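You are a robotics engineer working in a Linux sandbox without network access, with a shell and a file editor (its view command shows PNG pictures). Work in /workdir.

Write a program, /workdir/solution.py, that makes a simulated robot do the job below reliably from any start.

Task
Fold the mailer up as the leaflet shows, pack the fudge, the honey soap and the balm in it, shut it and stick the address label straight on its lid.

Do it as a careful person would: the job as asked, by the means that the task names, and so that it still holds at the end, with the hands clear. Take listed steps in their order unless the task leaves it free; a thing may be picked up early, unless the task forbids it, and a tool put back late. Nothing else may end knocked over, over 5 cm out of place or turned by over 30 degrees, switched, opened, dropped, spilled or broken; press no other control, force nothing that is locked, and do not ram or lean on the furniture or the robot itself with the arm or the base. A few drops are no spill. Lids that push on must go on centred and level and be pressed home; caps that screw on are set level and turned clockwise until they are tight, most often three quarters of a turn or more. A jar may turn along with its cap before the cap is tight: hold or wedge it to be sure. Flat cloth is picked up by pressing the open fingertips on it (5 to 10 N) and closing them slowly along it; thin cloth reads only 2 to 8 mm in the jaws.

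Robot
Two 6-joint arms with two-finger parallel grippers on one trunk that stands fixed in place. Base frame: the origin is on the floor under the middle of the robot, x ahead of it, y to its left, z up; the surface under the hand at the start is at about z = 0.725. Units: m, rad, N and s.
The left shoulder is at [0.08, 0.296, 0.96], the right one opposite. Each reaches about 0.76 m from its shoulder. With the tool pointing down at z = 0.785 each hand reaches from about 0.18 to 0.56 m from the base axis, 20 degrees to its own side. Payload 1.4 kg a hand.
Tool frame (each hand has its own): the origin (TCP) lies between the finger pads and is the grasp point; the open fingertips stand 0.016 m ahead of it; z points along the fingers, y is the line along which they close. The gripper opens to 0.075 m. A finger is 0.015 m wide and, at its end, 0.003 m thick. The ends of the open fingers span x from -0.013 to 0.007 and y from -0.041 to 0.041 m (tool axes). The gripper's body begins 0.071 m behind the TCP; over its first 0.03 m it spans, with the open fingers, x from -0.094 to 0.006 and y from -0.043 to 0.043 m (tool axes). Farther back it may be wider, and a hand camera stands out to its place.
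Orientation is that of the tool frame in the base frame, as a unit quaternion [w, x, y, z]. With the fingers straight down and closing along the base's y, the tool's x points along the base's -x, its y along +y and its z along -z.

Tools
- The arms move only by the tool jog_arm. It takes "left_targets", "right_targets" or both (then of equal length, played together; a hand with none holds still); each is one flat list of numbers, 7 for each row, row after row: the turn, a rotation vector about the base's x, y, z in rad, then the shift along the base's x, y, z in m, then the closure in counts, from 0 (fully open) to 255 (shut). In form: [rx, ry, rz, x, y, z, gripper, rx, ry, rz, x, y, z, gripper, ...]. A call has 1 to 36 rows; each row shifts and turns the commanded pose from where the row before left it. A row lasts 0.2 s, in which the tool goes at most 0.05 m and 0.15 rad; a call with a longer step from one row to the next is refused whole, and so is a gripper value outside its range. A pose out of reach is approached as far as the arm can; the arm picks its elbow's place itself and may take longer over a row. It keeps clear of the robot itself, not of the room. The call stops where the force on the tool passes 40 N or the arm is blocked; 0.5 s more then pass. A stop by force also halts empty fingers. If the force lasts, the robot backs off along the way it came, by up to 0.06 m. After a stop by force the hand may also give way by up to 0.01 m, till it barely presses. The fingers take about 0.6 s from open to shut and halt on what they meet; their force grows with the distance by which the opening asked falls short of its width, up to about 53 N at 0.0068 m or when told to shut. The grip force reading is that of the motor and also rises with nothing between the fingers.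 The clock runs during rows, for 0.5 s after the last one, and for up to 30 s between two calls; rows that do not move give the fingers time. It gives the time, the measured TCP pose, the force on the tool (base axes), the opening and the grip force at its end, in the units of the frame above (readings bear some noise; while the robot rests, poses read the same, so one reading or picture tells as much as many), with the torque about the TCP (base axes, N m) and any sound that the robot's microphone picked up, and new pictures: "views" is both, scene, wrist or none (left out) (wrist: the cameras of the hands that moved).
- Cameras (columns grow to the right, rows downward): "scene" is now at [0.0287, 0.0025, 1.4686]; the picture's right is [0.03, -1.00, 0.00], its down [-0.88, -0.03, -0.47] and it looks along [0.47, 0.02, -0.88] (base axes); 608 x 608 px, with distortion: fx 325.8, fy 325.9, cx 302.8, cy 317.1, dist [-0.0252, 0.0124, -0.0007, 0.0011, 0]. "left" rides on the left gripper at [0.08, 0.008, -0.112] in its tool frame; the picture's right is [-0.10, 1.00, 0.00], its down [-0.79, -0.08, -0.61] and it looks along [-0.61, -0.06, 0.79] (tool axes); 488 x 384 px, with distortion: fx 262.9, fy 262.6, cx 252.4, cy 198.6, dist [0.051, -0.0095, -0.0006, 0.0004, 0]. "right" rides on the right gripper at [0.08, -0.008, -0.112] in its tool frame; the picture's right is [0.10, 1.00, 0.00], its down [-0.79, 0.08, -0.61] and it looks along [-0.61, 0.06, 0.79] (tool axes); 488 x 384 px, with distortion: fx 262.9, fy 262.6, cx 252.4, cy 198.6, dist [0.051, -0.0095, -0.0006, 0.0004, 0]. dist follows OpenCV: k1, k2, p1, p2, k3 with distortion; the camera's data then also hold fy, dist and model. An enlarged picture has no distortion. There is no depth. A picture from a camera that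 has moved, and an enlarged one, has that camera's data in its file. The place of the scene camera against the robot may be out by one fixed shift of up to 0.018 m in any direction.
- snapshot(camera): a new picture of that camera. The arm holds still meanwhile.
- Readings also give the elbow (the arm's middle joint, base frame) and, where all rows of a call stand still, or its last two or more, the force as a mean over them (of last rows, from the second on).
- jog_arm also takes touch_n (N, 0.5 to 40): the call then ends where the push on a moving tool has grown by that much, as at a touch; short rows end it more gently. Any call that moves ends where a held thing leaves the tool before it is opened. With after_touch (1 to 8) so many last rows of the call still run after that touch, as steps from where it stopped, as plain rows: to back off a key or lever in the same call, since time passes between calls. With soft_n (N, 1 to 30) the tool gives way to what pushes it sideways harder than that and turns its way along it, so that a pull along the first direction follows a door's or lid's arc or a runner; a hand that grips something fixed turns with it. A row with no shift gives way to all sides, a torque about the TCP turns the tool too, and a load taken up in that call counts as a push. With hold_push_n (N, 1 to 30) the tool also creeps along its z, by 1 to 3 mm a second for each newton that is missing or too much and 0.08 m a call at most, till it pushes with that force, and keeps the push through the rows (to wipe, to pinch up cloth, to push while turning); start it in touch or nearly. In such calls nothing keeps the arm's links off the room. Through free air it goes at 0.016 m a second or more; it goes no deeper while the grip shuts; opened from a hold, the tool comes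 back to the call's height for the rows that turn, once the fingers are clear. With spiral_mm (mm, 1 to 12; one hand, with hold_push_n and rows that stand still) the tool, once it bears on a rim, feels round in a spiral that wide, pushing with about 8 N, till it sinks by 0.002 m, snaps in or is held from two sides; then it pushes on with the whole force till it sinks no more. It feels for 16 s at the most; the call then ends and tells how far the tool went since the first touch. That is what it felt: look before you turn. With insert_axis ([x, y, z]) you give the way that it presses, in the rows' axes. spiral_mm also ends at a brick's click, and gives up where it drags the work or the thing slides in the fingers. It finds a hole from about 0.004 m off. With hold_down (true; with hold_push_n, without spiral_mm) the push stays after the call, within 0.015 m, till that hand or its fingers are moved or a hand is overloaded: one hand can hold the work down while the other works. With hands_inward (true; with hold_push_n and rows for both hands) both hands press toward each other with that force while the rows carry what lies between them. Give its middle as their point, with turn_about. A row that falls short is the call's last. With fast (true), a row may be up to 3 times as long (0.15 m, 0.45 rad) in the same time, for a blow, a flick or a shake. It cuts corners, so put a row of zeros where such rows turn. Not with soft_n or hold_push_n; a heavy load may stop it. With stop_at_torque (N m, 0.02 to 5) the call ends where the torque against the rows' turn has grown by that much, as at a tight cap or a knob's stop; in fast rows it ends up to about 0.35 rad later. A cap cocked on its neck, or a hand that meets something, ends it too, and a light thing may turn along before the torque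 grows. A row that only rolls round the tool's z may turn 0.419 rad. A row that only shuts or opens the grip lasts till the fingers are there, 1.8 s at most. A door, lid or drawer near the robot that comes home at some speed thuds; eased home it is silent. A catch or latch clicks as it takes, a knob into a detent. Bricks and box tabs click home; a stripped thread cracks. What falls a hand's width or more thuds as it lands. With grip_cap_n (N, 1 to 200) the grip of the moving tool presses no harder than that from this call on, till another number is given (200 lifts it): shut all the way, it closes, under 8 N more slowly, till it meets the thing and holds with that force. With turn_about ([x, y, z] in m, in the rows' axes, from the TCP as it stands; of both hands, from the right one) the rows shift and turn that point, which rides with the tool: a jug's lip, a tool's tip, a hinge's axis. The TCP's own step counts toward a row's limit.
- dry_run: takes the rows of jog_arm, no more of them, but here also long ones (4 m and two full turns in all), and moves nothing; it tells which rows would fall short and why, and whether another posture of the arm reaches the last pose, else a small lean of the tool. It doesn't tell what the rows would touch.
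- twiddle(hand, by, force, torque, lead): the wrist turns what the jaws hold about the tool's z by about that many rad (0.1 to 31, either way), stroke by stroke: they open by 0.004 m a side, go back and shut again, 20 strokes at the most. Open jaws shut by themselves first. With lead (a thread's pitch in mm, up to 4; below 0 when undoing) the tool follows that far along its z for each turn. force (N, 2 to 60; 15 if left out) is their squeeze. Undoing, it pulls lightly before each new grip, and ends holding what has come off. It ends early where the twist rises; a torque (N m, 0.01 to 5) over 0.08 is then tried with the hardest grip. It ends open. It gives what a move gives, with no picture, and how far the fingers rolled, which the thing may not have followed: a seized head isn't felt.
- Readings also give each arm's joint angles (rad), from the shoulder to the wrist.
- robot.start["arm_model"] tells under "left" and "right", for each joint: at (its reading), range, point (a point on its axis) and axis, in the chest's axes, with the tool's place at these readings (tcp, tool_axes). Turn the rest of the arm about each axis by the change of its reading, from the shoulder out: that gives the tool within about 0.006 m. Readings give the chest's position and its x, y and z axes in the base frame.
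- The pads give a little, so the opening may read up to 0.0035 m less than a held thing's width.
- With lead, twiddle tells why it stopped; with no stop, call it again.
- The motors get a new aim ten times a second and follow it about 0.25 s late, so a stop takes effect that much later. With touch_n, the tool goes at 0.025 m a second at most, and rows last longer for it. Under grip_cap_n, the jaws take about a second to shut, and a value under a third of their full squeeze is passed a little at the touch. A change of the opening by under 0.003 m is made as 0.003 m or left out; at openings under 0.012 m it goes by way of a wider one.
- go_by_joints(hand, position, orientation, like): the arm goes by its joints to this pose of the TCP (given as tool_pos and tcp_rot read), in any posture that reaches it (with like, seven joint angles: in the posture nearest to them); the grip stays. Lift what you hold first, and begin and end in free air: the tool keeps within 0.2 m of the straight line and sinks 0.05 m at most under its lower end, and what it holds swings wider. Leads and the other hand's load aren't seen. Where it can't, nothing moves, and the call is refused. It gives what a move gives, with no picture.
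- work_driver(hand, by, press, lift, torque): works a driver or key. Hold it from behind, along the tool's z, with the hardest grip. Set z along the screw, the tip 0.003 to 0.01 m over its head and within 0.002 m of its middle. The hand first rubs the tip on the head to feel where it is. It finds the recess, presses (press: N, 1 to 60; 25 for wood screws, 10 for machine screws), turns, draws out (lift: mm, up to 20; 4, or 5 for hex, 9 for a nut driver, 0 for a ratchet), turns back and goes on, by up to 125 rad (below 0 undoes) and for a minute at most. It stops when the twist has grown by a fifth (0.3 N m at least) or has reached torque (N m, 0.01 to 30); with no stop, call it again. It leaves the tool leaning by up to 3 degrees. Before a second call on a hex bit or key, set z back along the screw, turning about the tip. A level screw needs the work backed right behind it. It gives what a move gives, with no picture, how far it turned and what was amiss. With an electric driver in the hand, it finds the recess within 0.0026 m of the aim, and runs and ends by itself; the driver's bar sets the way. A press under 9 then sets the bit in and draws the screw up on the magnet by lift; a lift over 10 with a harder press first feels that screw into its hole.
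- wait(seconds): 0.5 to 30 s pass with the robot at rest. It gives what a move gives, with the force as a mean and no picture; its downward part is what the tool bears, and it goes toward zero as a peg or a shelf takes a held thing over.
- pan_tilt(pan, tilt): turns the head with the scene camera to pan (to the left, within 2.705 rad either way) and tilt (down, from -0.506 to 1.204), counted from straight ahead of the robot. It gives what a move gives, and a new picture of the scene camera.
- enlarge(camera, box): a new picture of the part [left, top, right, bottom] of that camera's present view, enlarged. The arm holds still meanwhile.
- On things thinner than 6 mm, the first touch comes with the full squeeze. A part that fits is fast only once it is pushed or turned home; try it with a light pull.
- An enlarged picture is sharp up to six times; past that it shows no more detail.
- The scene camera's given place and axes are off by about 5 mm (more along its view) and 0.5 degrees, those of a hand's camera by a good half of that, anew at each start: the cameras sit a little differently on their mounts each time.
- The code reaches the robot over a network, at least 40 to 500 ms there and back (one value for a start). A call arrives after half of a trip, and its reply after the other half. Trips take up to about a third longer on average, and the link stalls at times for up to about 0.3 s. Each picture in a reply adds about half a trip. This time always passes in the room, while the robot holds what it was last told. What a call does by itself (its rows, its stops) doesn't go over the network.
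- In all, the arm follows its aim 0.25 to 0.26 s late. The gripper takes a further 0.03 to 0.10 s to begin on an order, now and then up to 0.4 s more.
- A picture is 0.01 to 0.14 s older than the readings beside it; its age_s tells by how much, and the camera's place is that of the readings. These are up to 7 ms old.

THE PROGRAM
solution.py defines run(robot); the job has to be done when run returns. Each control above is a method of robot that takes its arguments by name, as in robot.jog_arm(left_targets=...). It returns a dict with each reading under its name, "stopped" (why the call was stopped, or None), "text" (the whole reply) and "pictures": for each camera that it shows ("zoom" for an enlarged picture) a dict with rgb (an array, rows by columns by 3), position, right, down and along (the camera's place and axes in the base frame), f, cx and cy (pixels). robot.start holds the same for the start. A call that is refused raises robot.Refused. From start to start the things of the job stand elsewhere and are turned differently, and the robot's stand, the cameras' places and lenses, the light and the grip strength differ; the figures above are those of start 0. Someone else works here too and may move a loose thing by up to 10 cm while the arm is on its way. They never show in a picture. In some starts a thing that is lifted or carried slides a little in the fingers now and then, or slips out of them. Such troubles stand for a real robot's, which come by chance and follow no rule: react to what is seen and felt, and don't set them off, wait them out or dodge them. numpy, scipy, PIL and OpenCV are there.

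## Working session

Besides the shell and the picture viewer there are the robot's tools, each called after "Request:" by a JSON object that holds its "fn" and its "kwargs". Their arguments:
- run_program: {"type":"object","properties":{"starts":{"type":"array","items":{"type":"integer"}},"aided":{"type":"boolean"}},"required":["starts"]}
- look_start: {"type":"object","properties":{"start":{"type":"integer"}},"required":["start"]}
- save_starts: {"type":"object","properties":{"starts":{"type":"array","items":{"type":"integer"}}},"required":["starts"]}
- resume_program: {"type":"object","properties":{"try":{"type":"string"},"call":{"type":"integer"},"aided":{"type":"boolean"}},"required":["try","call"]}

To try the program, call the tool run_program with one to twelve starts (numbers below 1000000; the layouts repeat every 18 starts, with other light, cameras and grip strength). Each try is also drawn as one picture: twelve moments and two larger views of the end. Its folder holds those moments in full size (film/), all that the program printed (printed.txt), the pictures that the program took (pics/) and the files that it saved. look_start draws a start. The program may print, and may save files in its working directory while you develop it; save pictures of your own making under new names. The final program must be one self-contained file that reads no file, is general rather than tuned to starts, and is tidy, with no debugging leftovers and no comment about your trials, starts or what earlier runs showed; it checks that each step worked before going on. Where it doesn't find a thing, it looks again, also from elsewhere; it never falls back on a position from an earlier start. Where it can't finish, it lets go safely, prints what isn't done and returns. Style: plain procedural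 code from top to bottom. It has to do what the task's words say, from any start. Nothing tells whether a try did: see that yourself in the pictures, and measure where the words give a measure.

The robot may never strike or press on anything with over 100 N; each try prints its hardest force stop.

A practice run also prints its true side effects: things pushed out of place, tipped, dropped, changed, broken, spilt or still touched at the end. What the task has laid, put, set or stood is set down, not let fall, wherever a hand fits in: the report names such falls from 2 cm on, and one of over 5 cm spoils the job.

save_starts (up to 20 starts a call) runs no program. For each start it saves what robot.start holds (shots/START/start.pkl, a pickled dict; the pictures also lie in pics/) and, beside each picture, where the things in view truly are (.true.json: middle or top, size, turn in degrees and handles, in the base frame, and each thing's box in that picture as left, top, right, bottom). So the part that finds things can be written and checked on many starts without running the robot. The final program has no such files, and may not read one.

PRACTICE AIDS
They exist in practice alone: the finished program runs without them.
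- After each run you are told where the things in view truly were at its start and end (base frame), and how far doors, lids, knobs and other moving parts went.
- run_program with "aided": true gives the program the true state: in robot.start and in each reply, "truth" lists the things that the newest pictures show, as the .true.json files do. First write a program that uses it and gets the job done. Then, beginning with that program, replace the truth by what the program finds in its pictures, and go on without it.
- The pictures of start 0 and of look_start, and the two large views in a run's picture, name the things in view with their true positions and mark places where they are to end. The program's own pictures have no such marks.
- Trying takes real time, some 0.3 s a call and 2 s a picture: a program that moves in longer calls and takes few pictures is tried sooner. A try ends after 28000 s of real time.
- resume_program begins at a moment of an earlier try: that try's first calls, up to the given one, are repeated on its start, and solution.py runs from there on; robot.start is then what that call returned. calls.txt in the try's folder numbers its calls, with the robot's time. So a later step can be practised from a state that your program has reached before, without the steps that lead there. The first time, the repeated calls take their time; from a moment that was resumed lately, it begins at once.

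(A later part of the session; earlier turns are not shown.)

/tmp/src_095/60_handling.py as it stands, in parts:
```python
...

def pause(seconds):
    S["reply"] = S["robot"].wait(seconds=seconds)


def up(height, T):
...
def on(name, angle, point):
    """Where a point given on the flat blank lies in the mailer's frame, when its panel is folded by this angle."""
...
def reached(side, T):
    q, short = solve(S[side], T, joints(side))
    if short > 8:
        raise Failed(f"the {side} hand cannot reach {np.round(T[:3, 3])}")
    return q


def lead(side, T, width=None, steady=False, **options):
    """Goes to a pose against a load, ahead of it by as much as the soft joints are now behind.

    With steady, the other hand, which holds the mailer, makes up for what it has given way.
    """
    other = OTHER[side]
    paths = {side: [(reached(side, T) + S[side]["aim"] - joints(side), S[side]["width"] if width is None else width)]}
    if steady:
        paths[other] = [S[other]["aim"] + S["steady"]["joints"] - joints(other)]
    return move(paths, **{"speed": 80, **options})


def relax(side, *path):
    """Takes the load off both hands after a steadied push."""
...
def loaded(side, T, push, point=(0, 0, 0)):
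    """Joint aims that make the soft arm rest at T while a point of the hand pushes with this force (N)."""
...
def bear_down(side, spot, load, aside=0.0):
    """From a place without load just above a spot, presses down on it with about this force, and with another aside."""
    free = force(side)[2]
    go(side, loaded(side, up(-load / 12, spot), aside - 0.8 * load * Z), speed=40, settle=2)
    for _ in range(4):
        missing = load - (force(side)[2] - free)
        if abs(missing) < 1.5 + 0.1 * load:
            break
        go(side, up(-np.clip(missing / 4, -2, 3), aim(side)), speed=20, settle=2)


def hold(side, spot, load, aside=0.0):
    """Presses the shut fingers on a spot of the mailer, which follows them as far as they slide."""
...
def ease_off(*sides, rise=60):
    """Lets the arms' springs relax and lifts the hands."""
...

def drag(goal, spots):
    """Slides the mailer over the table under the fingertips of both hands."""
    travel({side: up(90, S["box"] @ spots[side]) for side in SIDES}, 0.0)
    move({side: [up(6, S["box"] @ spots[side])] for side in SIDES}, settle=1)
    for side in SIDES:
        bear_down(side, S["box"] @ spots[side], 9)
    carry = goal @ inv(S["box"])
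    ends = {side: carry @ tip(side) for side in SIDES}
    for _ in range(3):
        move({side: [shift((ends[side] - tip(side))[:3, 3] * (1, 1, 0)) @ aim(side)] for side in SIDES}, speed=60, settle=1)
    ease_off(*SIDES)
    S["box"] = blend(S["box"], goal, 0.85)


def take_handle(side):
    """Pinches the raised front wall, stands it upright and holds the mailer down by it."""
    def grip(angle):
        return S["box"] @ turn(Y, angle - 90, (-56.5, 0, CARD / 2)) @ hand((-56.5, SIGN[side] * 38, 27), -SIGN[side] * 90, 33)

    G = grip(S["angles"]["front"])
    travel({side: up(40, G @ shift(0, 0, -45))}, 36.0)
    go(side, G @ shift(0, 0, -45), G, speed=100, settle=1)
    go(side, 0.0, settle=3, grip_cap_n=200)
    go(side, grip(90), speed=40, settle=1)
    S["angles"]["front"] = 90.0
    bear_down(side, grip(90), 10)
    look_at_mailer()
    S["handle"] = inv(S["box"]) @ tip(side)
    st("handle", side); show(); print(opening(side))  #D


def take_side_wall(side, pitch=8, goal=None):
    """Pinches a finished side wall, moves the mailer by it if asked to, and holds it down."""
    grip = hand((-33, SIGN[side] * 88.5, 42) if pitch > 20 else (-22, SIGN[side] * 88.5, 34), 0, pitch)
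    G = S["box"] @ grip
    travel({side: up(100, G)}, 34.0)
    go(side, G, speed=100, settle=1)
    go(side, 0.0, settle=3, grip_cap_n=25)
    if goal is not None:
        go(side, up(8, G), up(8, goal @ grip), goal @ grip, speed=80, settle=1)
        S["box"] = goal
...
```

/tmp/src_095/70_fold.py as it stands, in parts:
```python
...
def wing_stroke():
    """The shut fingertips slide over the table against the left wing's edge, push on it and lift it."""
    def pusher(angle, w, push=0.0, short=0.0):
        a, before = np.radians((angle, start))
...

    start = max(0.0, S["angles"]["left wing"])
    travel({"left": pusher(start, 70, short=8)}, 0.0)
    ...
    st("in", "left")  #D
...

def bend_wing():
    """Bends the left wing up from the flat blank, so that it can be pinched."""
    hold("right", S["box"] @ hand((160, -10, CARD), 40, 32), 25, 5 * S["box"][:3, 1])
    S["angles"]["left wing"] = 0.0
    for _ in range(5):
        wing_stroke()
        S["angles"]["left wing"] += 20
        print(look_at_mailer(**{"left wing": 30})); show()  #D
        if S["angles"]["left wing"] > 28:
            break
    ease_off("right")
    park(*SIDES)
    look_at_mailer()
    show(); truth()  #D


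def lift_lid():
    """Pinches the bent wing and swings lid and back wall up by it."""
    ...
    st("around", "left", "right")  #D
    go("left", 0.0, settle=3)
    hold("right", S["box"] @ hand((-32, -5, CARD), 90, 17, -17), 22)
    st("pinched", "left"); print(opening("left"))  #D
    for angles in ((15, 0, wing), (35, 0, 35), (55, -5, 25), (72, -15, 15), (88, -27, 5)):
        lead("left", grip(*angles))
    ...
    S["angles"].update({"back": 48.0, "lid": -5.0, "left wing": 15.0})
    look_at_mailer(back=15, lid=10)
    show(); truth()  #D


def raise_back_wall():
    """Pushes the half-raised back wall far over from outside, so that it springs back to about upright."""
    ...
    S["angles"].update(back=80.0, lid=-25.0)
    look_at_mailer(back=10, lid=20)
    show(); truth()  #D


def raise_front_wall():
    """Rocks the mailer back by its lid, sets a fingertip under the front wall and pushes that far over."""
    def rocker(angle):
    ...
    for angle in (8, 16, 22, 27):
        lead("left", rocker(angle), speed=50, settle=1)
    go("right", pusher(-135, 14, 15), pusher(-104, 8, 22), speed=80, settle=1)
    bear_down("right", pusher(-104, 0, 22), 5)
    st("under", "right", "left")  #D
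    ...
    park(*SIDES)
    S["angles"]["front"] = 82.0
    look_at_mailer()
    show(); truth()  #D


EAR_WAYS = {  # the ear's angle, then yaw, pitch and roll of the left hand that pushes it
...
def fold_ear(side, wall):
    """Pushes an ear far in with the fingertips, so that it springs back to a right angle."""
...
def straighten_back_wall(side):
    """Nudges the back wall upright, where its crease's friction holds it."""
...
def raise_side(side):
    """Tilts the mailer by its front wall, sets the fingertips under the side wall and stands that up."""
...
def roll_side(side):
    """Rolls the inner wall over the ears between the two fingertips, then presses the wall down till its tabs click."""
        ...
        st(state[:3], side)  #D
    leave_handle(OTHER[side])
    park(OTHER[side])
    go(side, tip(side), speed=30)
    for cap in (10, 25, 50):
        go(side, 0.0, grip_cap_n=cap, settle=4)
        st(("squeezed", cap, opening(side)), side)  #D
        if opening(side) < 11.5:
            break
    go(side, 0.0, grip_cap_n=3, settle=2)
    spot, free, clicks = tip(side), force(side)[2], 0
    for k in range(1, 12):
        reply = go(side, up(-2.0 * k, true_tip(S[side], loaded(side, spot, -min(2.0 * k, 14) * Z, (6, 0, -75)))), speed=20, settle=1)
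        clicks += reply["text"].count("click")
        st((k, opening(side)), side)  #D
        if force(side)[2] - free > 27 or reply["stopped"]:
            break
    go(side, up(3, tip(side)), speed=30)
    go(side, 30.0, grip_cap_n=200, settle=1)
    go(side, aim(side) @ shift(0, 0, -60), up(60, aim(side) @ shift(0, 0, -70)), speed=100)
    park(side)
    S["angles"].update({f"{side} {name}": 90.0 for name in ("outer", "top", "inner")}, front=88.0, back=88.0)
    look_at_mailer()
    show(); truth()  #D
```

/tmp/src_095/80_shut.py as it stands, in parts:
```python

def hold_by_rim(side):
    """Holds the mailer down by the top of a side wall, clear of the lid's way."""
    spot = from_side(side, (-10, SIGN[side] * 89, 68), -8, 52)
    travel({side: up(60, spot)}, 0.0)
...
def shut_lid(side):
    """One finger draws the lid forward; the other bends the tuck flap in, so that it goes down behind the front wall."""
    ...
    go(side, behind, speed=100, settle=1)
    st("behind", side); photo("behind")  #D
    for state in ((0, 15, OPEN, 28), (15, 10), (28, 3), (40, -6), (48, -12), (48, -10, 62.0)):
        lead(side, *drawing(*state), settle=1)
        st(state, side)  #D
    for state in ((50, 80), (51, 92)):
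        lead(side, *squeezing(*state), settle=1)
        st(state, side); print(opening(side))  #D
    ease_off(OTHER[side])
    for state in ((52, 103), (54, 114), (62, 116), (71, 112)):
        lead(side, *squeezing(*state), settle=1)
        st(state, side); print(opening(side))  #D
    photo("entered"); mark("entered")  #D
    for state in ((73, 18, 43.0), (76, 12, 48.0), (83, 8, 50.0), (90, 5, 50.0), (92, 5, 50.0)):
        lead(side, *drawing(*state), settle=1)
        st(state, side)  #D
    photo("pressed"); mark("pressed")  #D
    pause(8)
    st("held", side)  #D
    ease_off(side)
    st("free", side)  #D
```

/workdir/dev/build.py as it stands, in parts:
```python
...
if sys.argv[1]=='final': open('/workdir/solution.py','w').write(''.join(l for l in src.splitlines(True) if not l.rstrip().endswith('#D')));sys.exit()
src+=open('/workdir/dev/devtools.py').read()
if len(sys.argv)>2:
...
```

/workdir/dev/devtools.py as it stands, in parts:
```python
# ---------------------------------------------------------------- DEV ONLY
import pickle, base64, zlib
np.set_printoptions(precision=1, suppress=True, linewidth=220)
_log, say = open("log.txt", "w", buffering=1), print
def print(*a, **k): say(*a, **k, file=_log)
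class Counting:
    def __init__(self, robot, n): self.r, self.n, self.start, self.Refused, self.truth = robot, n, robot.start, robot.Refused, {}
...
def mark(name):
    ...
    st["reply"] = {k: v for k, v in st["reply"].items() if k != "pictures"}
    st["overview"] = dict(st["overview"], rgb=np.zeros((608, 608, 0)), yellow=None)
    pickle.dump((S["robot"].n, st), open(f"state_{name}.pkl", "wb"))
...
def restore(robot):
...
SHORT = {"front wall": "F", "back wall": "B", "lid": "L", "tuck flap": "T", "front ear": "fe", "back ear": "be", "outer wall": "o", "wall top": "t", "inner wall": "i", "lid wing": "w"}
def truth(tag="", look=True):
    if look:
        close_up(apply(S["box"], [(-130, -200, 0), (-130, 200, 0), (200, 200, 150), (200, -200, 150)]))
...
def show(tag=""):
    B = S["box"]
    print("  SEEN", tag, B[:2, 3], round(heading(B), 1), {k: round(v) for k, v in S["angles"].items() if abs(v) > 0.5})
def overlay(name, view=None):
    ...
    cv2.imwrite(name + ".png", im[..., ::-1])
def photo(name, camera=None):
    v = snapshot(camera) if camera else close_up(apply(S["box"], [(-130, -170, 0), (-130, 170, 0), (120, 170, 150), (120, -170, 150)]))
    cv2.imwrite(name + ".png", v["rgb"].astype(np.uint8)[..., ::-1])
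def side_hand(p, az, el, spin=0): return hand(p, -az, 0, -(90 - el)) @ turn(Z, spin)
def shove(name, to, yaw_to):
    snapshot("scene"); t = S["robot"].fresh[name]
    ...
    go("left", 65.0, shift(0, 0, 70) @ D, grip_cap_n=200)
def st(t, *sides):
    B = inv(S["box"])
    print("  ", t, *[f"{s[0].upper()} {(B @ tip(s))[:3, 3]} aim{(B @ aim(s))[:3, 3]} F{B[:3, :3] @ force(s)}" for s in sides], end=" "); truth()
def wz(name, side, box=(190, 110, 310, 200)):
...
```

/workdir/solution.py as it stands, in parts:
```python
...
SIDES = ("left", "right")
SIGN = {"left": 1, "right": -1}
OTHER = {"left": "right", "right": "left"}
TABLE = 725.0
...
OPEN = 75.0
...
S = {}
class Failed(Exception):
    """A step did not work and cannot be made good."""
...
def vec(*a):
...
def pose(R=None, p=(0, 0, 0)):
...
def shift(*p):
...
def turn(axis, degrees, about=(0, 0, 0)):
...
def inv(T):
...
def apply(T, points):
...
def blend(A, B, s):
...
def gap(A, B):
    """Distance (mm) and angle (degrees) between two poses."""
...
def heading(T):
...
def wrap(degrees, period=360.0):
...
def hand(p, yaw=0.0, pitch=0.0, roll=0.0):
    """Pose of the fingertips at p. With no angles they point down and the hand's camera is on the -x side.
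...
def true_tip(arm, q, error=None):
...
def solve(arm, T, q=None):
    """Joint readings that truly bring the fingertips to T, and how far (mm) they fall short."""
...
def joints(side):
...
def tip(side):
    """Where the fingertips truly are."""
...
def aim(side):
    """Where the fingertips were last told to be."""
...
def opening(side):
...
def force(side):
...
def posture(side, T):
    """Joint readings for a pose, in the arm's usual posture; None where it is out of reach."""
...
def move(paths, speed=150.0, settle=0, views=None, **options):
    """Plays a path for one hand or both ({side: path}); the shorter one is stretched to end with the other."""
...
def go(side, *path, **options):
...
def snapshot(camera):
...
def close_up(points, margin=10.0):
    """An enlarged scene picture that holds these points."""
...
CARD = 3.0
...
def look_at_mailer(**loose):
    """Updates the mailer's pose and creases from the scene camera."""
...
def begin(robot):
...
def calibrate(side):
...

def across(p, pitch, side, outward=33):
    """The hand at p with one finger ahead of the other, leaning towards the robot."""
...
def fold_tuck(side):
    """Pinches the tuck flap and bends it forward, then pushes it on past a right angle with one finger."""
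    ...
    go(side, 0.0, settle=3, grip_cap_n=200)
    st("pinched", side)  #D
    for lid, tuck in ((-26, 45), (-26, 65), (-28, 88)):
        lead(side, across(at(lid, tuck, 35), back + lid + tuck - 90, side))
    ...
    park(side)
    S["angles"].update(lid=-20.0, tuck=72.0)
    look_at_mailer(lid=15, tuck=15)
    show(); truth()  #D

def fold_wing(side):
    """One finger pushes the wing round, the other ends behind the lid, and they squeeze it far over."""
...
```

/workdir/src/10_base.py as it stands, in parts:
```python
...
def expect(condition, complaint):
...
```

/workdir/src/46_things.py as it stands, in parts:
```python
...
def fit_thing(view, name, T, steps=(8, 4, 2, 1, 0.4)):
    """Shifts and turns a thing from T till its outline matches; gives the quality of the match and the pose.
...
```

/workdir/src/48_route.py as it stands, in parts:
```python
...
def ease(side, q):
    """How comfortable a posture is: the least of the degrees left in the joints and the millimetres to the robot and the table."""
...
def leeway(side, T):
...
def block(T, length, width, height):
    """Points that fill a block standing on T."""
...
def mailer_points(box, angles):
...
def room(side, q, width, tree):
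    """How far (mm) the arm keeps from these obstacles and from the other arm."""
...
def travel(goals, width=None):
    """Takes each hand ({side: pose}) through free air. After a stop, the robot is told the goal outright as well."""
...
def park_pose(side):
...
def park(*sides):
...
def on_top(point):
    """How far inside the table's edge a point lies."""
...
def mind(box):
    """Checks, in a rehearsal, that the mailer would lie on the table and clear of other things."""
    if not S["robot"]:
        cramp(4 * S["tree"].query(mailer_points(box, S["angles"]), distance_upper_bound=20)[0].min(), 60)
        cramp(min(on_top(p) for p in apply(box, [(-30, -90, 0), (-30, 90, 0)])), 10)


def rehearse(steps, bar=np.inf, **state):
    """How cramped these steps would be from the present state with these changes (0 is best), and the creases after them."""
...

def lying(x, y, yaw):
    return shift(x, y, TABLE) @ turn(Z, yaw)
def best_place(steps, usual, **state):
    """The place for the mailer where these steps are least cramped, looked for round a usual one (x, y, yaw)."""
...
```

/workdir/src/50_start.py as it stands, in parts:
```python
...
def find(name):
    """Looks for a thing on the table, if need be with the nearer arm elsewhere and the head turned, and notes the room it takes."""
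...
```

```bash
cd /workdir && python - <<'E'
p='src/60_handling.py'; s=open(p).read()
a=s.index('def pause(');b=s.index('def on(')
s=s[:a]+s[b:]
s=s.replace('''    if short > 8:
        raise Failed(f"the {side} hand cannot reach {np.round(T[:3, 3])}")
    return q
''','''    expect(short < 8, f"the {side} hand cannot reach {np.round(T[:3, 3])}")
    return q


def expect_grip(side, width, slack, what):
    if S["robot"]:
        expect(abs(opening(side) - width) < slack, f"the {side} hand does not hold the {what} (it is {opening(side):.1f} mm open)")
''')
s=s.replace('''    return move(paths, **{"speed": 80, **options})''','''    move(paths, **{"speed": 80, **options})''')
s=s.replace('''    free = force(side)[2]
    go(side, loaded(''','''    if not S["robot"]:
        return go(side, spot)
    free = force(side)[2]
    go(side, loaded(''')
a=s.index('def drag(')
s=s[:a]+'''def drag(goal, spots):
    """Slides the mailer over the table under the fingertips, set down at these spots (u, v, yaw and pitch of a left hand)."""
    spots = {side: S["box"] @ hand((u, SIGN[side] * v, CARD), SIGN[side] * yaw, pitch) for side, (u, v, yaw, pitch) in spots.items()}
    travel({side: up(90, spot) for side, spot in spots.items()}, 0.0)
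    move({side: [up(6, spot)] for side, spot in spots.items()}, settle=1)
    for side, spot in spots.items():
        bear_down(side, spot, 9)
    ends = {side: goal @ inv(S["box"]) @ tip(side) for side in spots}
    for _ in range(3 if S["robot"] else 1):
        move({side: [shift((end - tip(side))[:3, 3] * (1, 1, 0)) @ aim(side)] for side, end in ends.items()}, speed=60, settle=1)
    ease_off(*spots)
    S["box"] = blend(S["box"], goal, 0.85)


def bring(goal):
    """Drags the mailer to a place, round whatever stands in its way."""
    def sweep(via):
        for A, B in ((S["box"], via), (via, goal)):
            for s in (0.2, 0.4, 0.6, 0.8):
                mind(blend(A, B, s))

    yaws = (-90, -75) if S["angles"] else (0, -45, -90, 45)
    choices = list(itertools.product((-5,) if S["angles"] else (30, -30), (125, 175, 70), yaws, (14, 0, 30)))
    for _ in range(6):
        far, angle = gap(S["box"], goal)
        if far < 10 and angle < 3.5:
            return
        vias = [goal] + [via for via in (pose(goal, S["box"][:3, 3]), pose(S["box"], goal[:3, 3])) if angle > 8 and far > 20]
        via, spots = min(vias, key=lambda via: rehearse(lambda: sweep(via))[0] + 10 * (via is not goal)), {}
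        for side in SIDES:
            spots[side] = least_cramped(choices, lambda spot: drag(via, {**spots, side: spot}))
        print("  drag", spots, via is goal, rehearse(lambda: sweep(via))[0], rehearse(lambda: drag(via, spots))[0])  #D
        drag(via, spots)
        park(*SIDES)
        look_at_mailer()
        show(); truth()  #D
    raise Failed("the mailer did not slide where it should")


def take_handle(side):
    """Pinches the raised front wall, stands it upright and holds the mailer down by it."""
    def grip(angle):
        return S["box"] @ turn(Y, angle - 90, (-56.5, 0, CARD / 2)) @ hand((-56.5, SIGN[side] * 38, 27), -SIGN[side] * 90, 33)

    G = grip(S["angles"]["front"])
    travel({side: up(40, G @ shift(0, 0, -45))}, 36.0)
    go(side, G @ shift(0, 0, -45), G, speed=100, settle=1)
    go(side, 0.0, settle=3, grip_cap_n=200)
    expect_grip(side, 2.5, 1.5, "front wall")
    go(side, grip(90), speed=40, settle=1)
    S["angles"]["front"] = 90.0
    bear_down(side, grip(90), 10)
    look_at_mailer()
    S["handle"] = inv(S["box"]) @ tip(side)
    st("handle", side); show()  #D


def pinch_side_wall(side, pitch):
    G = S["box"] @ hand((-33, SIGN[side] * 88.5, 42) if pitch > 20 else (-22, SIGN[side] * 88.5, 34), 0, pitch)
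    travel({side: up(100, G)}, 34.0)
    go(side, G, speed=100, settle=1)
    go(side, 0.0, settle=3, grip_cap_n=25)
    expect_grip(side, 9.5, 3.5, "side wall")
    return G


def take_side_wall(side, pitch):
    """Holds the mailer down by a finished side wall."""
    bear_down(side, pinch_side_wall(side, pitch), 12)
    look_at_mailer()
    S["handle"] = inv(S["box"]) @ tip(side)
    S["steady"] = {"joints": joints(side), "aim": S[side]["aim"]}
    st("wall", side); show()  #D


def leave_handle(side):
    go(side, tip(side), speed=40)
    go(side, 28.0, settle=1, grip_cap_n=200)
    go(side, up(100, aim(side)), speed=150)
    park(side)
    look_at_mailer()


def carry_tray(side, pitch, goal):
    G = pinch_side_wall(side, pitch)
    end = goal @ inv(S["box"]) @ G
    go(side, up(8, G), up(8, end), end, speed=80, settle=1)
    S["box"] = goal
    leave_handle(side)


def arrange(steps, usual):
    """Moves the tray by a side wall to where the steps are less cramped, if that is worth while."""
    goal = best_place(steps, usual)
    for _ in range(2):
        if rehearse(steps)[0] > rehearse(steps, box=goal)[0] + 3:
            ways = list(itertools.product(SIDES, (30, 22) if "tuck" in S["firm"] else (30, 8)))
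            carry_tray(*least_cramped(ways, lambda way: carry_tray(*way, goal)), goal)
            show(); truth()  #D


def retreat():
    """Lets go gently and takes both hands away. A good that is still held goes back where it came from."""
    if S["left"]["load"] and opening("left") > 40:
        go("left", pose(tip("left"), (*tip("left")[:2, 3], TABLE + 110)))
        travel({"left": up(40, S["picked"])})
        go("left", S["picked"], speed=60, settle=1)
    S["left"]["load"] = []
    away = [side for side in SIDES if gap(tip(side), park_pose(side))[0] > 30]
    for side in away:
        go(side, tip(side), speed=40)
        go(side, min(OPEN, opening(side) + 18) if opening(side) > 0.2 else 0.0, grip_cap_n=200, settle=1)
        q = solve(S[side], aim(side) @ shift(0, 0, -35))[0]
        go(side, q, solve(S[side], up(60, true_tip(S[side], q)), q)[0], speed=80)
    park(*SIDES)
'''
open(p,'w').write(s)

p='src/48_route.py'; s=open(p).read()
s=s.replace('''def lying(x, y, yaw):''','''def least_cramped(choices, steps):
    """The choice with which steps(choice) is least cramped; of nearly equal ones, the earliest."""
    best = (np.inf, choices[0])
    for choice in choices:
        best = min(best, (rehearse(lambda: steps(choice), best[0] - 0.5)[0], choice), key=lambda found: found[0])
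        if best[0] < 0.5:
            break
    return best[1]


def lying(x, y, yaw):''')
open(p,'w').write(s)

p='src/70_fold.py'; s=open(p).read()
s=s.replace('''    start = max(0.0, S["angles"]["left wing"])''','''    start = max(0.0, S["angles"].get("left wing", 0.0))''')
s=s.replace('''    S["angles"]["left wing"] = 0.0
    for _ in range(5):
        wing_stroke()
        S["angles"]["left wing"] += 20
        print(look_at_mailer(**{"left wing": 30})); show()  #D
        if S["angles"]["left wing"] > 28:
            break
    ease_off("right")
    park(*SIDES)
    look_at_mailer()
    show(); truth()  #D
''','''    for _ in range(5):
        wing_stroke()
        S["angles"]["left wing"] = S["angles"].get("left wing", 0.0) + 29
        look_at_mailer(**{"left wing": 30})
        show()  #D
        if S["angles"]["left wing"] > 28:
            break
    ease_off("right")
    park(*SIDES)
    look_at_mailer()
    show(); truth()  #D
    expect(S["angles"]["left wing"] > 18, "the wing did not bend")
''')
s=s.replace('''    go("left", 0.0, settle=3)
    hold("right", S["box"] @ hand((-32, -5, CARD), 90, 17, -17), 22)
    st("pinched", "left"); print(opening("left"))  #D
''','''    go("left", 0.0, settle=3, grip_cap_n=200)
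    expect_grip("left", 2.5, 1.5, "wing")
    hold_floor()
    st("pinched", "left")  #D
''')
s=s.replace('''def lift_lid():''','''def hold_floor():
    hold("right", S["box"] @ hand((-32, -5, CARD), 90, 17, -17), 22)


def lift_lid():''')
s=s.replace('''    look_at_mailer(back=15, lid=10)
    show(); truth()  #D
''','''    look_at_mailer({"back": 0.1, "lid": 0.1}, back=15, lid=10)
    show(); truth()  #D
    expect(S["angles"]["back"] > 25, "the back wall did not lift")
''')
s=s.replace('''    look_at_mailer(back=10, lid=20)
    show(); truth()  #D
''','''    look_at_mailer({"back": 50.0, "lid": -10.0}, back=10, lid=20)
    show(); truth()  #D
    expect(S["angles"]["back"] > 64, "the back wall does not stand")
''')
s=s.replace('''        lead("left", rocker(angle), speed=50, settle=1)
''','''        lead("left", rocker(angle), speed=50, settle=1)
    mind(S["box"] @ turn(Y, 27, (57, 0, 0)))
''')
s=s.replace('''    S["angles"]["front"] = 82.0
    look_at_mailer()
    show(); truth()  #D
''','''    S["angles"]["front"] = 82.0
    look_at_mailer({"front": 0.1}, {"front": 40.0})
    show(); truth()  #D
    expect(S["angles"]["front"] > 60, "the front wall does not stand")
''')
a=s.index('    leave_handle(OTHER[side])');b=s.index('def across(')
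s=s[:a]+'''    leave_handle(OTHER[side])
    clicks = S["clicks"]
    if S["robot"]:
        press_home(side)
    go(side, aim(side) @ shift(0, 0, -60), up(60, aim(side) @ shift(0, 0, -70)), speed=100)
    park(side)
    S["angles"].update({f"{side} {name}": 90.0 for name in ("outer", "top", "inner")}, front=88.0, back=88.0)
    look_at_mailer()
    show(); truth(); print("clicks", S["clicks"] - clicks)  #D
    expect(S["clicks"] > clicks or not S["robot"], f"the {side} tabs did not click home")
    S["firm"] |= {f"{side} {name}" for name in ("outer", "top", "inner", "front ear", "back ear")}


def press_home(side):
    """Squeezes the rolled wall together, then holds it lightly while the palm presses on its top."""
    go(side, tip(side), speed=30)
    for cap in (10, 25, 50):
        go(side, 0.0, grip_cap_n=cap, settle=4)
        st(("squeezed", cap, opening(side)), side)  #D
        if opening(side) < 11.5:
            break
    go(side, 0.0, grip_cap_n=3, settle=2)
    spot, free = tip(side), force(side)[2]
    for k in range(1, 12):
        go(side, up(-2.0 * k, true_tip(S[side], loaded(side, spot, -min(2.0 * k, 14) * Z, (6, 0, -75)))), speed=20, settle=1)
        st((k, opening(side)), side)  #D
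        if force(side)[2] - free > 27:
            break
    go(side, up(3, tip(side)), speed=30)
    go(side, 30.0, grip_cap_n=200, settle=1)


'''+s[b:]
s=s.replace('''    st("pinched", side)  #D
    for lid, tuck in''','''    expect_grip(side, 2.5, 1.5, "tuck flap")
    st("pinched", side)  #D
    for lid, tuck in''')
s=s.replace('''    S["angles"].update(lid=-20.0, tuck=72.0)
    look_at_mailer(lid=15, tuck=15)
''','''    S["angles"].update(lid=-20.0, tuck=78.0)
    S["firm"].add("tuck")
    look_at_mailer(lid=15)
''')
s=s.replace('''        st(state, side); print(opening(side))  #D
    pause(4)
    relax(''','''        st(state, side)  #D
    expect_grip(side, 20, 4, "wing against the lid")
    pause(4)
    relax(''')
open(p,'w').write(s)

p='src/80_shut.py'; s=open(p).read()
s=s.replace('; print(opening(side))','').replace('; photo("behind")','').replace('    photo("entered"); mark("entered")  #D\n','').replace('    photo("pressed"); mark("pressed")  #D\n','')
s=s.replace('''    ease_off(side)
    st("free", side)  #D
''','''    ease_off(side)
    S["angles"].update(back=90.0, lid=90.0, tuck=90.0)
    park(*SIDES)
    look_at_mailer({"lid": 60.0}, {"lid": 20.0}, {"lid": -15.0}, lid=10)
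    show(); truth()  #D
    expect(S["angles"]["lid"] > 83, "the lid is not shut")
''')
s=s.replace('''

def hold_by_rim(side):''','''

# ---------------------------------------------------------------- shutting

def hold_by_rim(side):''')
open(p,'w').write(s)
E
cat > src/78_pack.py <<'E'


# ---------------------------------------------------------------- the goods

GOODS = {  # length and width; across the mailer, where it comes down and where it ends; its lean and yaw there; the hand's pitches
    "fudge": (90, 48, -47, -47, -12, 0, (30, 26, 34)), "soap": (70, 45, 7.5, 1.5, -12, 0, (30, 26, 34)), "balm": (49, 49, 55, 48, 0, -90, (12, 5))}


def gripping(T, pitch):
    return T @ hand((0, 0, 7), 0, pitch)


def best_grasp(name, pitches):
    """How comfortable the left hand's best grasp across a good is, the good's pose facing that way, and the hand's pitch."""
    T, found = S["seen"][name], []
    tree = cKDTree(np.vstack([mailer_points(S["box"], S["angles"]), *(points for other, points in S["things"].items() if other != name)]))
    for (k, pitch), yaw in itertools.product(enumerate(pitches), range(0, 360, 30 if name == "balm" else 180)):
        G = gripping(T @ turn(Z, yaw), pitch)
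        qs = [posture("left", P) for P in (G, G @ shift(0, 0, -60), up(45, G))]
        if all(q is not None for q in qs):
            found.append((min(15, *(min(ease("left", q), room("left", q, OPEN, tree) + 5) for q in qs)) - 0.5 * k, T @ turn(Z, yaw), pitch))
    return max(found, key=lambda grasp: grasp[0], default=(-100, T, 0))


def pick_up(name, pitches):
    """Grips a good gently and lifts it a little. Gives the hand's pitch."""
    length, width = GOODS[name][:2]
    for _ in range(3):
        comfort, T, pitch = best_grasp(name, pitches)
        expect(comfort > -3, f"the {name} is out of reach")
        travel({"left": gripping(T, pitch) @ shift(0, 0, -60)}, OPEN)
        quality, seen = fit_thing(snapshot("left"), name, T, (4, 2, 1, 0.4))
        print("   hover", name, round(quality, 2), (inv(T) @ seen)[:3, 3], round(gap(T, seen)[1]), "pitch", pitch, "comfort", round(comfort))  #D
        if quality > 0.45 and gap(T, seen)[0] < 15:
            break
        park("left")
        if gap(shift(find(name)[:3, 3]), shift(T[:3, 3]))[0] < 4:
            seen = T
            travel({"left": gripping(T, pitch) @ shift(0, 0, -60)}, OPEN)
            break
    S["picked"] = G = gripping(up(np.clip(TABLE - seen[2, 3], -6, 6) / 2, seen), pitch)
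    go("left", G, speed=100, settle=1)
    go("left", width + 12.0)
    go("left", 0.0, grip_cap_n=6, settle=4)
    expect_grip("left", width - 0.5, 3.5, name)
    del S["things"][name]
    S["left"]["load"] = [(*apply(inv(gripping(np.eye(4), pitch)), (x * (length - width) / 2, 0, 9)), width / 2 + 3) for x in (-1, 1)]
    go("left", up(45, G), speed=100, settle=1)
    expect_grip("left", width - 0.5, 3.5, name)
    return pitch


def let_go(name):
    expect_grip("left", GOODS[name][1] - 0.5, 3.5, name)
    S["left"]["load"] = []
    go("left", GOODS[name][1] + 4.0, grip_cap_n=200, settle=1)


def in_the_way(points):
    """Whether these points lie where the mailer is to slide or to be folded."""
    return S["sweep"].query(points)[0].min() < 25 or any(
        -170 < u < 310 and v < 255 for place in S["places"] for u, v, _ in apply(inv(place), points[::3]))


def set_aside(name):
    """Moves a good to the nearest free place from which it is easily packed."""
    length, width = GOODS[name][:2]
    others = cKDTree(np.vstack([points for other, points in S["things"].items() if other != name]))
    pitch = best_grasp(name, (20, 10, 30, 0, 40, 50))[2]
    spots = sorted(itertools.product(range(240, 600, 30), range(270, 620, 30)), key=lambda p: np.linalg.norm(p - S["seen"][name][:2, 3]))
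    for (x, y), yaw in itertools.product(spots, (0, 30, -30, 60)):
        T = lying(x, y, yaw)
        points = block(T, length, width, 18)
        if (on_top((x, y)) > 75 and others.query(points)[0].min() > 45 and not in_the_way(points)
                and min(leeway("left", gripping(up(h, T), p)) for p in (pitch, GOODS[name][6][0]) for h in (0, 60)) > 10):
            break
    else:
        raise Failed(f"there is no free place for the {name}")
    G = gripping(T, pick_up(name, (pitch,)))
    travel({"left": up(45, G)})
    go("left", up(1, G), speed=60, settle=1)
    let_go(name)
    go("left", (G @ shift(0, 0, -60), OPEN))
    S["seen"][name], S["things"][name] = T, points
    print("   aside", name, (x, y), yaw)  #D


def packed(name, v, w):
    """The pose of a good in the mailer, this far to the left and this high above the floor."""
    _, width, _, _, lean, yaw, _ = GOODS[name]
    return S["box"] @ shift(0, v, CARD + w + width / 2 * np.sin(np.radians(abs(lean)))) @ turn(X, lean) @ turn(Z, yaw)


def over_tray():
    for name, (_, _, start, _, _, _, pitches) in GOODS.items():
        travel({"left": gripping(packed(name, start, 95), pitches[0])}, 48.0)
        go("left", gripping(packed(name, start, 2), pitches[0]))


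def pack(name):
    """Sets a good down in its place in the mailer, after a look at how it sits in the hand."""
    _, width, start, end, _, _, pitches = GOODS[name]
    find(name)
    if best_grasp(name, pitches)[0] < 3:
        set_aside(name)
    held = gripping(np.eye(4), pick_up(name, pitches))
    travel({"left": packed(name, start, 95) @ held})
    expect_grip("left", width - 0.5, 3.5, name)
    view = snapshot("left")
    quality, seen = fit_thing(view, name, tip("left") @ inv(held), (4, 2, 1, 0.4))
    along, _, rise = (held @ inv(tip("left")) @ seen)[:3, 3]
    print("   in hand", name, round(quality, 2), (held @ inv(tip("left")) @ seen)[:3, 3]); cv2.imwrite(name + "_held.png", view["rgb"][..., ::-1]); goods("held")  #D
    if quality > 0.4:
        held = shift(-along, 0, -np.clip(rise, -3, 3) / 2) @ held
    go("left", packed(name, start, 80) @ held, packed(name, start, 30) @ held, speed=80, settle=1)
    lead("left", packed(name, start, 30) @ held, settle=1)
    lead("left", packed(name, start, 2) @ held, speed=40, settle=1)
    if end != start:
        lead("left", packed(name, end, 2) @ held, speed=30, settle=1)
    st("down", "left")  #D
    let_go(name)
    go("left", aim("left") @ shift(0, 0, -20), packed(name, end, 95) @ held, speed=80)
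    park("left")
    look_at_mailer()
    goods(name); photo(name)  #D
E
cat > src/90_label.py <<'E'


# ---------------------------------------------------------------- the label

LABEL_WAYS = [(swing, flip) for flip, swings in ((-1, (-30, -15, 0, -45, 15)), (1, (30, 45, 15, 60, 0))) for swing in swings]


def label_spot():
    return S["box"] @ shift(0, -18, 65.7)


def pinching(label, way, tilt, bent):
    """The fingers round the label's free end, tilted by one angle while that end is bent up by another."""
    swing, flip = way
    end = apply(turn(Y, bent, (-16, 0, 0)), (-42.5, 0, 0))
    return label @ shift(end) @ turn(Y, tilt) @ shift(12, 0, 0) @ turn(Z, swing) @ turn(X, 90 * flip) @ hand((0, 0, 0), 0, 90)


def lowest_tilt(label, way):
    for tilt in range(15, 61, 5):
        G = pinching(label, way, tilt, 0)
        if all(leeway("right", T) > 4 for T in (G, up(55, G), shift(-28 * label[:3, 0]) @ G)):
            return tilt
    return 200


def take_label():
    """Pinches the end that stands out from the feeder and peels the label off. Gives the way it is held."""
    for _ in range(3):
        label = up(75, find("label"))
        way, tilt = min(((way, lowest_tilt(label, way)) for way in LABEL_WAYS), key=lambda w: w[1] + lowest_tilt(label_spot(), w[0]))
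        expect(tilt < 90, "the label is out of reach")
        width = 2 * (12 * np.tan(np.radians(tilt)) + 6)
        travel({"right": up(50, shift(-28 * label[:3, 0]) @ pinching(label, way, tilt, 0))}, width)
        view = snapshot("right")
        quality, seen = fit_thing(view, "label", up(-75, label), (2, 1, 0.4))
        print("   hover label", round(quality, 2), (inv(label) @ up(75, seen))[:3, 3], way, tilt, lowest_tilt(label_spot(), way)); cv2.imwrite("label_hover.png", view["rgb"][..., ::-1])  #D
        break
    G = pinching(label, way, tilt, 0)
    go("right", shift(-28 * label[:3, 0]) @ G, G, speed=60, settle=1)
    lead("right", G, settle=1)
    lab("around")  #D
    go("right", *[(pinching(label, way, tilt, tilt * s), width * (1 - s)) for s in (0.25, 0.5, 0.75, 1)], settle=3, grip_cap_n=200)
    go("right", up(55, pinching(label, way, tilt, tilt)), speed=40, settle=1)
    lab("lifted")  #D
    return way


def lay_label(way):
    """Lays the label on the lid, far end first. The left hand pins it while the right one lets go, then presses it on all over."""
    def holding(slope, height):
        return spot @ shift(42.5, 0, height) @ turn(Y, slope) @ shift(-58.5, 0, 0) @ turn(Y, -slope) @ shift(16, 0, 0) @ pinching(np.eye(4), way, tilt, tilt)

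    spot = label_spot()
    tilt = lowest_tilt(spot, way)
    droop = tilt + 7
    travel({"right": holding(droop, 20)})
    lead("right", holding(droop, 6), settle=1)
    lab("above")  #D
    go("right", *[holding(s, 0) for s in np.linspace(droop, 1, 5)], speed=25, settle=1)
    hold("left", spot @ hand((15, 5, 0), -60, 25), 8)
    lab("pinned")  #D
    go("right", 8.0, settle=2)
    go("right", shift(-25 * spot[:3, 0]) @ aim("right"), speed=20, settle=1)
    go("right", up(60, shift(-10 * spot[:3, 0]) @ aim("right")))
    park("right")
    ease_off("left", rise=5)
    lab("left")  #D
    for u, v in ((12, 0), (-12, 0), (-12, 20), (12, 20), (12, -20), (-12, -20)):
        dab = spot @ hand((u, v, 0), -90, 15)
        go("left", (up(14, dab), 42.0), up(4, dab), settle=1)
        bear_down("left", dab, 10)
        go("left", up(2, tip("left")), up(14, tip("left")), speed=60)
    go("left", up(60, aim("left")))
    park("left")
    lab("pressed")  #D
E
cat > src/95_job.py <<'E'


# ---------------------------------------------------------------- the job

def back_wall_steps():
    if S["angles"].get("back", 0) < 25:
        bend_wing()
        lift_lid()
    else:
        hold_floor()
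    raise_back_wall()


def right_ear_steps():
    take_handle("left")
    for wall in ("front", "back"):
        fold_ear("right", wall)
    park("right")
    leave_handle("left")


def left_side_steps():
    take_handle("right")
    for wall in ("front", "back"):
        fold_ear("left", wall)
    straighten_back_wall("left")
    raise_side("left")
    roll_side("left")


def right_side_steps():
    take_side_wall("left", 8)
    raise_side("right")
    roll_side("right")
    S["firm"] |= {"front", "back"}
    S["angles"].update(front=90.0, back=90.0)


def tray_steps():
    raise_front_wall()
    right_ear_steps()
    left_side_steps()
    right_side_steps()


def tuck_steps():
    take_side_wall("left", 30)
    fold_tuck("right")
    leave_handle("left")


def wing_steps(side):
    take_side_wall(OTHER[side], 30)
    fold_wing(side)
    leave_handle(OTHER[side])


def lid_steps():
    hold_by_rim("left")
    shut_lid("right")


def get_ready():
    """Chooses where to fold, clears that room and drags the blank there."""
    goods = {name: S["things"].pop(name) for name in GOODS}
    first = best_place(back_wall_steps, vec(324, -14, 3))
    second = best_place(tray_steps, vec(384, 11, 0), angles={"back": 80.0, "lid": -25.0, "left wing": 28.0})
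    S["things"].update(goods)
    S["places"], far = (first, second), gap(S["box"], first)[0]
    S["sweep"] = cKDTree(np.vstack([mailer_points(blend(A, B, s), {}) for A, B in ((S["box"], first), (first, second)) for s in (0.25, 0.5, 0.75, 1)]))
    for name in sorted(GOODS, key=lambda name: -S["seen"][name][1, 3]):
        if in_the_way(S["things"][name]):
            set_aside(name)
    bring(first)
    if far > 60:
        for side in SIDES:
            calibrate(side, VIEWS[1::2])


def arranged(steps, *usual):
    arrange(steps, vec(*usual))
    steps()


JOB = [
    ("calibrate", lambda: [calibrate(side, VIEWS) for side in SIDES]),
    ("ready", get_ready),
    ("back", back_wall_steps),
    ("second", lambda: bring(S["places"][1])),
    ("front", raise_front_wall),
    ("rears", right_ear_steps),
    ("lside", left_side_steps),
    ("rside", right_side_steps),
    ("topack", lambda: arrange(over_tray, vec(400, 15, 0))),
    ("fudge", lambda: pack("fudge")),
    ("soap", lambda: pack("soap")),
    ("balm", lambda: pack("balm")),
    ("tuck", lambda: arranged(tuck_steps, 400, 12, 0)),
    ("rwing", lambda: arranged(lambda: wing_steps("right"), 365, 42, 0)),
    ("lwing", lambda: arranged(lambda: wing_steps("left"), 376, -17, 0)),
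    ("shut", lambda: arranged(lid_steps, 376, -17, 0)),
    ("label", lambda: lay_label(take_label())),
]
E
python - <<'E'
p='/workdir/dev/devtools.py'; s=open(p).read()
s=s.replace('import pickle, base64, zlib','import pickle, base64, zlib, traceback, time\nDEBUG, WHY, LOOK = 1, [], False')
s=s.replace('def print(*a, **k): say(*a, **k, file=_log)','def print(*a, **k):\n    if S.get("robot", 1): say(*a, **k, file=_log)')
s=s.replace('''def truth(tag="", look=True):
    if look:''','''def truth(tag="", look=None):
    if not S["robot"]: return
    if LOOK if look is None else look:''')
s=s.replace('''def st(t, *sides):
''','''def st(t, *sides):
    if not S["robot"]: return
''').replace('''F{B[:3, :3] @ force(s)}" for s in sides]''','''F{B[:3, :3] @ force(s)} w{opening(s):.1f}" for s in sides]''')
s=s.replace('''def photo(name, camera=None):
''','''def photo(name, camera=None):
    if not S["robot"]: return
''')
s=s.replace('''{k: round(v) for k, v in S["angles"].items() if abs(v) > 0.5})''','''" ".join("".join(w[0] for w in k.split()) + f"={v:.0f}" for k, v in S["angles"].items() if abs(v) > 0.5 and k not in S["firm"]))''')
s=s.replace('''yellow=None)''','''yellow=None, purple=None, green=None, teal=None, white=None)''')
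a=s.index('def shove(');b=s.index('def st(')
s=s[:a]+s[b:]
s+='''def true_pose(t):
    return shift(1e3 * np.array(t["centre"])) @ turn(Z, t["yaw"])
def goods(tag):
    T = S["robot"].truth
    if "mailer" not in T: return
    B = inv(shift(0, 0, -1.5) @ true_pose(T["mailer"]) @ turn(Z, 90))
    if tag == "held": print("     tip", (inv(S["box"]) @ tip("left"))[:3, 3], end="")
    print("   G", tag, *[f"{k} {(B @ true_pose(T[k]))[:3, 3]} {wrap(heading(B @ true_pose(T[k])), 180):.0f} t{T[k]['tilt']}" for k in ("fudge", "honey soap", "balm") if k in T])
def lab(tag):
    v = close_up(apply(tip("right") if tag in ("around", "lifted") else label_spot(), [(80, 80, 60), (-80, -80, 60), (80, -80, -20), (-80, 80, -20)]))
    cv2.imwrite("lab_" + tag + ".png", v["rgb"].astype(np.uint8)[..., ::-1])
    T = S["robot"].truth; t = T.get("address label")
    if t: B = inv(shift(0, 0, -1.5) @ true_pose(T["mailer"]) @ turn(Z, 90)) @ true_pose(t) @ turn(Z, 90)
    print("   LAB", S["robot"].n, tag, force("right"), round(opening("right"), 1), t and (B[:3, 3], round(heading(B)), t["tilt"], t["foot_top_z"]))
def drive(first=None, last=None, tries=1):
    names = [n for n, _ in JOB]
    for name, step in JOB[names.index(first) + 1 if first else 0:names.index(last) + 1 if last else None]:
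        t0 = time.process_time()
        for k in range(tries):
            try:
                step(); break
            except (Failed, S["robot"].Refused) as why:
                print("FAILED", name, why); say("FAILED", name, str(why)[:100]); truth(look=True); photo("failed_" + name + str(k))
                if k == tries - 1: return
                retreat(); look_at_mailer()
        S["at"] = name; print("cpu", round(time.process_time() - t0, 1), end=" "); mark(name)
    say("ALL DONE")
'''
open(p,'w').write(s)
E
cat > dev/a.py <<'E'
def run(robot):
    robot = Counting(robot, 0)
    robot.truth.update({t["name"]: t for t in robot.start.get("truth", [])})
    begin(robot)
    drive(None, *(V or ()))
E
cat > dev/r.py <<'E'
def run(robot):
    restore(robot)
    drive(S["at"], *(V or ()))
E
python dev/build.py a && python -m pyflakes solution.py 2>/dev/null | head; echo ok
```

```text
okTraceback (most recent call last):
  File "<stdin>", line 217, in <module>
ValueError: substring not found
```

```bash
cd /workdir && grep -n "^def " src/60_handling.py src/70_fold.py src/75_lid.py src/48_route.py | cut -c1-90
```

```text
src/60_handling.py:9:def on(name, angle, point):
src/60_handling.py:14:def from_side(side, p, behind, above, spin=0.0):
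src/60_handling.py:20:def touching(name, angle, point, T):
src/60_handling.py:30:def reached(side, T):
src/60_handling.py:36:def expect_grip(side, width, slack, what):
src/60_handling.py:41:def lead(side, T, width=None, steady=False, **options):
src/60_handling.py:53:def relax(side, *path):
src/60_handling.py:58:def loaded(side, T, push, point=(0, 0, 0)):
src/60_handling.py:65:def bear_down(side, spot, load, aside=0.0):
src/60_handling.py:78:def hold(side, spot, load, aside=0.0):
src/60_handling.py:86:def ease_off(*sides, rise=60):
src/60_handling.py:92:def drag(goal, spots):
src/60_handling.py:106:def bring(goal):
src/60_handling.py:131:def take_handle(side):
src/60_handling.py:149:def pinch_side_wall(side, pitch):
src/60_handling.py:158:def take_side_wall(side, pitch):
src/60_handling.py:167:def leave_handle(side):
src/60_handling.py:175:def carry_tray(side, pitch, goal):
src/60_handling.py:183:def arrange(steps, usual):
src/60_handling.py:193:def retreat():
src/70_fold.py:5:def wing_stroke():
src/70_fold.py:26:def bend_wing():
src/70_fold.py:42:def lift_lid():
src/70_fold.py:67:def raise_back_wall():
src/70_fold.py:89:def raise_front_wall():
src/70_fold.py:140:def fold_ear(side, wall):
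src/70_fold.py:157:def straighten_back_wall(side):
src/70_fold.py:170:def straddling(side, outer, top, inner, r, low, u, pitch):
src/70_fold.py:180:def raise_side(side):
src/70_fold.py:208:def roll_side(side):
src/75_lid.py:3:def across(p, pitch, side, outward=33):
src/75_lid.py:8:def on_lid(name, point, **angles):
src/75_lid.py:12:def fold_tuck(side):
src/75_lid.py:43:def fold_wing(side):
src/48_route.py:11:def bulk(side, q, width):
src/48_route.py:21:def ease(side, q):
src/48_route.py:34:def leeway(side, T):
src/48_route.py:39:def block(T, length, width, height):
src/48_route.py:45:def panel_points(outline):
src/48_route.py:54:def mailer_points(box, angles):
src/48_route.py:58:def room(side, q, width, tree):
src/48_route.py:68:def route(side, goal, width):
src/48_route.py:96:def travel(goals, width=None):
src/48_route.py:114:def park_pose(side):
src/48_route.py:118:def park(*sides):
src/48_route.py:124:def on_top(point):
src/48_route.py:129:def cramp(margin, wanted):
src/48_route.py:135:def mime(paths):
src/48_route.py:148:def mind(box):
src/48_route.py:155:def rehearse(steps, bar=np.inf, **state):
src/48_route.py:173:def least_cramped(choices, steps):
src/48_route.py:183:def lying(x, y, yaw):
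src/48_route.py:187:def best_place(steps, usual, **state):
```

```bash
cd /workdir && cat src/75_lid.py >> src/70_fold.py && rm src/75_lid.py && python - <<'E'
p='src/70_fold.py'; s=open(p).read()
def rep(a,b):
    global s
    assert a in s, a
    s=s.replace(a,b)
rep('''    start = max(0.0, S["angles"]["left wing"])''','''    start = max(0.0, S["angles"].get("left wing", 0.0))''')
rep('''    S["angles"]["left wing"] = 0.0
    for _ in range(5):
        wing_stroke()
        S["angles"]["left wing"] += 20
        print(look_at_mailer(**{"left wing": 30})); show()  #D
        if S["angles"]["left wing"] > 28:
            break
    ease_off("right")
    park(*SIDES)
    look_at_mailer()
    show(); truth()  #D
''','''    for _ in range(5):
        wing_stroke()
        S["angles"]["left wing"] = S["angles"].get("left wing", 0.0) + (20 if S["robot"] else 35)
        look_at_mailer(**{"left wing": 30})
        show()  #D
        if S["angles"]["left wing"] > 28:
            break
    ease_off("right")
    park(*SIDES)
    look_at_mailer()
    show(); truth()  #D
    expect(S["angles"]["left wing"] > 18, "the wing did not bend")
''')
rep('''    go("left", 0.0, settle=3)
    hold("right", S["box"] @ hand((-32, -5, CARD), 90, 17, -17), 22)
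    st("pinched", "left"); print(opening("left"))  #D
''','''    go("left", 0.0, settle=3, grip_cap_n=200)
    expect_grip("left", 2.5, 1.5, "wing")
    hold_floor()
    st("pinched", "left")  #D
''')
rep('''def lift_lid():''','''def hold_floor():
    hold("right", S["box"] @ hand((-32, -5, CARD), 90, 17, -17), 22)


def lift_lid():''')
rep('''    look_at_mailer(back=15, lid=10)
    show(); truth()  #D
''','''    look_at_mailer({"back": 0.1, "lid": 0.1}, back=15, lid=10)
    show(); truth()  #D
    expect(S["angles"]["back"] > 25, "the back wall did not lift")
''')
rep('''    look_at_mailer(back=10, lid=20)
    show(); truth()  #D
''','''    look_at_mailer({"back": 50.0, "lid": -10.0}, back=10, lid=20)
    show(); truth()  #D
    expect(S["angles"]["back"] > 64, "the back wall does not stand")
''')
rep('''        lead("left", rocker(angle), speed=50, settle=1)
''','''        lead("left", rocker(angle), speed=50, settle=1)
    mind(S["box"] @ turn(Y, 27, (57, 0, 0)))
''')
rep('''    S["angles"]["front"] = 82.0
    look_at_mailer()
    show(); truth()  #D
''','''    S["angles"]["front"] = 82.0
    look_at_mailer({"front": 0.1}, {"front": 40.0})
    show(); truth()  #D
    expect(S["angles"]["front"] > 60, "the front wall does not stand")
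''')
a=s.index('    leave_handle(OTHER[side])');b=s.index('def across(')
s=s[:a]+'''    leave_handle(OTHER[side])
    clicks = S["clicks"]
    if S["robot"]:
        press_home(side)
    go(side, aim(side) @ shift(0, 0, -60), up(60, aim(side) @ shift(0, 0, -70)), speed=100)
    park(side)
    S["angles"].update({f"{side} {name}": 90.0 for name in ("outer", "top", "inner")}, front=88.0, back=88.0)
    look_at_mailer()
    show(); truth(); print("clicks", S["clicks"] - clicks)  #D
    expect(S["clicks"] > clicks or not S["robot"], f"the {side} tabs did not click home")
    S["firm"] |= {f"{side} {name}" for name in ("outer", "top", "inner", "front ear", "back ear")}


def press_home(side):
    """Squeezes the rolled wall together, then holds it lightly while the palm presses on its top."""
    go(side, tip(side), speed=30)
    for cap in (10, 25, 50):
        go(side, 0.0, grip_cap_n=cap, settle=4)
        st(("squeezed", cap), side)  #D
        if opening(side) < 11.5:
            break
    go(side, 0.0, grip_cap_n=3, settle=2)
    spot, free = tip(side), force(side)[2]
    for k in range(1, 12):
        go(side, up(-2.0 * k, true_tip(S[side], loaded(side, spot, -min(2.0 * k, 14) * Z, (6, 0, -75)))), speed=20, settle=1)
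        st(k, side)  #D
        if force(side)[2] - free > 27:
            break
    go(side, up(3, tip(side)), speed=30)
    go(side, 30.0, grip_cap_n=200, settle=1)


'''+s[b:]
rep('''    st("pinched", side)  #D
    for lid, tuck in''','''    expect_grip(side, 2.5, 1.5, "tuck flap")
    st("pinched", side)  #D
    for lid, tuck in''')
rep('''    S["angles"].update(lid=-20.0, tuck=72.0)
    look_at_mailer(lid=15, tuck=15)
''','''    S["angles"].update(lid=-20.0, tuck=78.0)
    S["firm"].add("tuck")
    look_at_mailer(lid=15)
''')
rep('''        st(state, side); print(opening(side))  #D
    pause(4)
    relax(''','''        st(state, side)  #D
    expect_grip(side, 20, 4, "wing against the lid")
    pause(4)
    relax(''')
open(p,'w').write(s)

p='src/80_shut.py'; s=open(p).read()
s=s.replace('; print(opening(side))','').replace('; photo("behind")','').replace('    photo("entered"); mark("entered")  #D\n','').replace('    photo("pressed"); mark("pressed")  #D\n','')
rep('''    ease_off(side)
    st("free", side)  #D
''','''    ease_off(side)
    S["angles"].update(back=90.0, lid=90.0, tuck=90.0)
    park(*SIDES)
    look_at_mailer({"lid": 60.0}, {"lid": 20.0}, {"lid": -15.0}, lid=10)
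    show(); truth()  #D
    expect(S["angles"]["lid"] > 83, "the lid is not shut")
''')
rep('''

def hold_by_rim(side):''','''

# ---------------------------------------------------------------- shutting

def hold_by_rim(side):''')
open(p,'w').write(s)
E
V='("ready",)' python dev/build.py a
```

```text
(no output)
```

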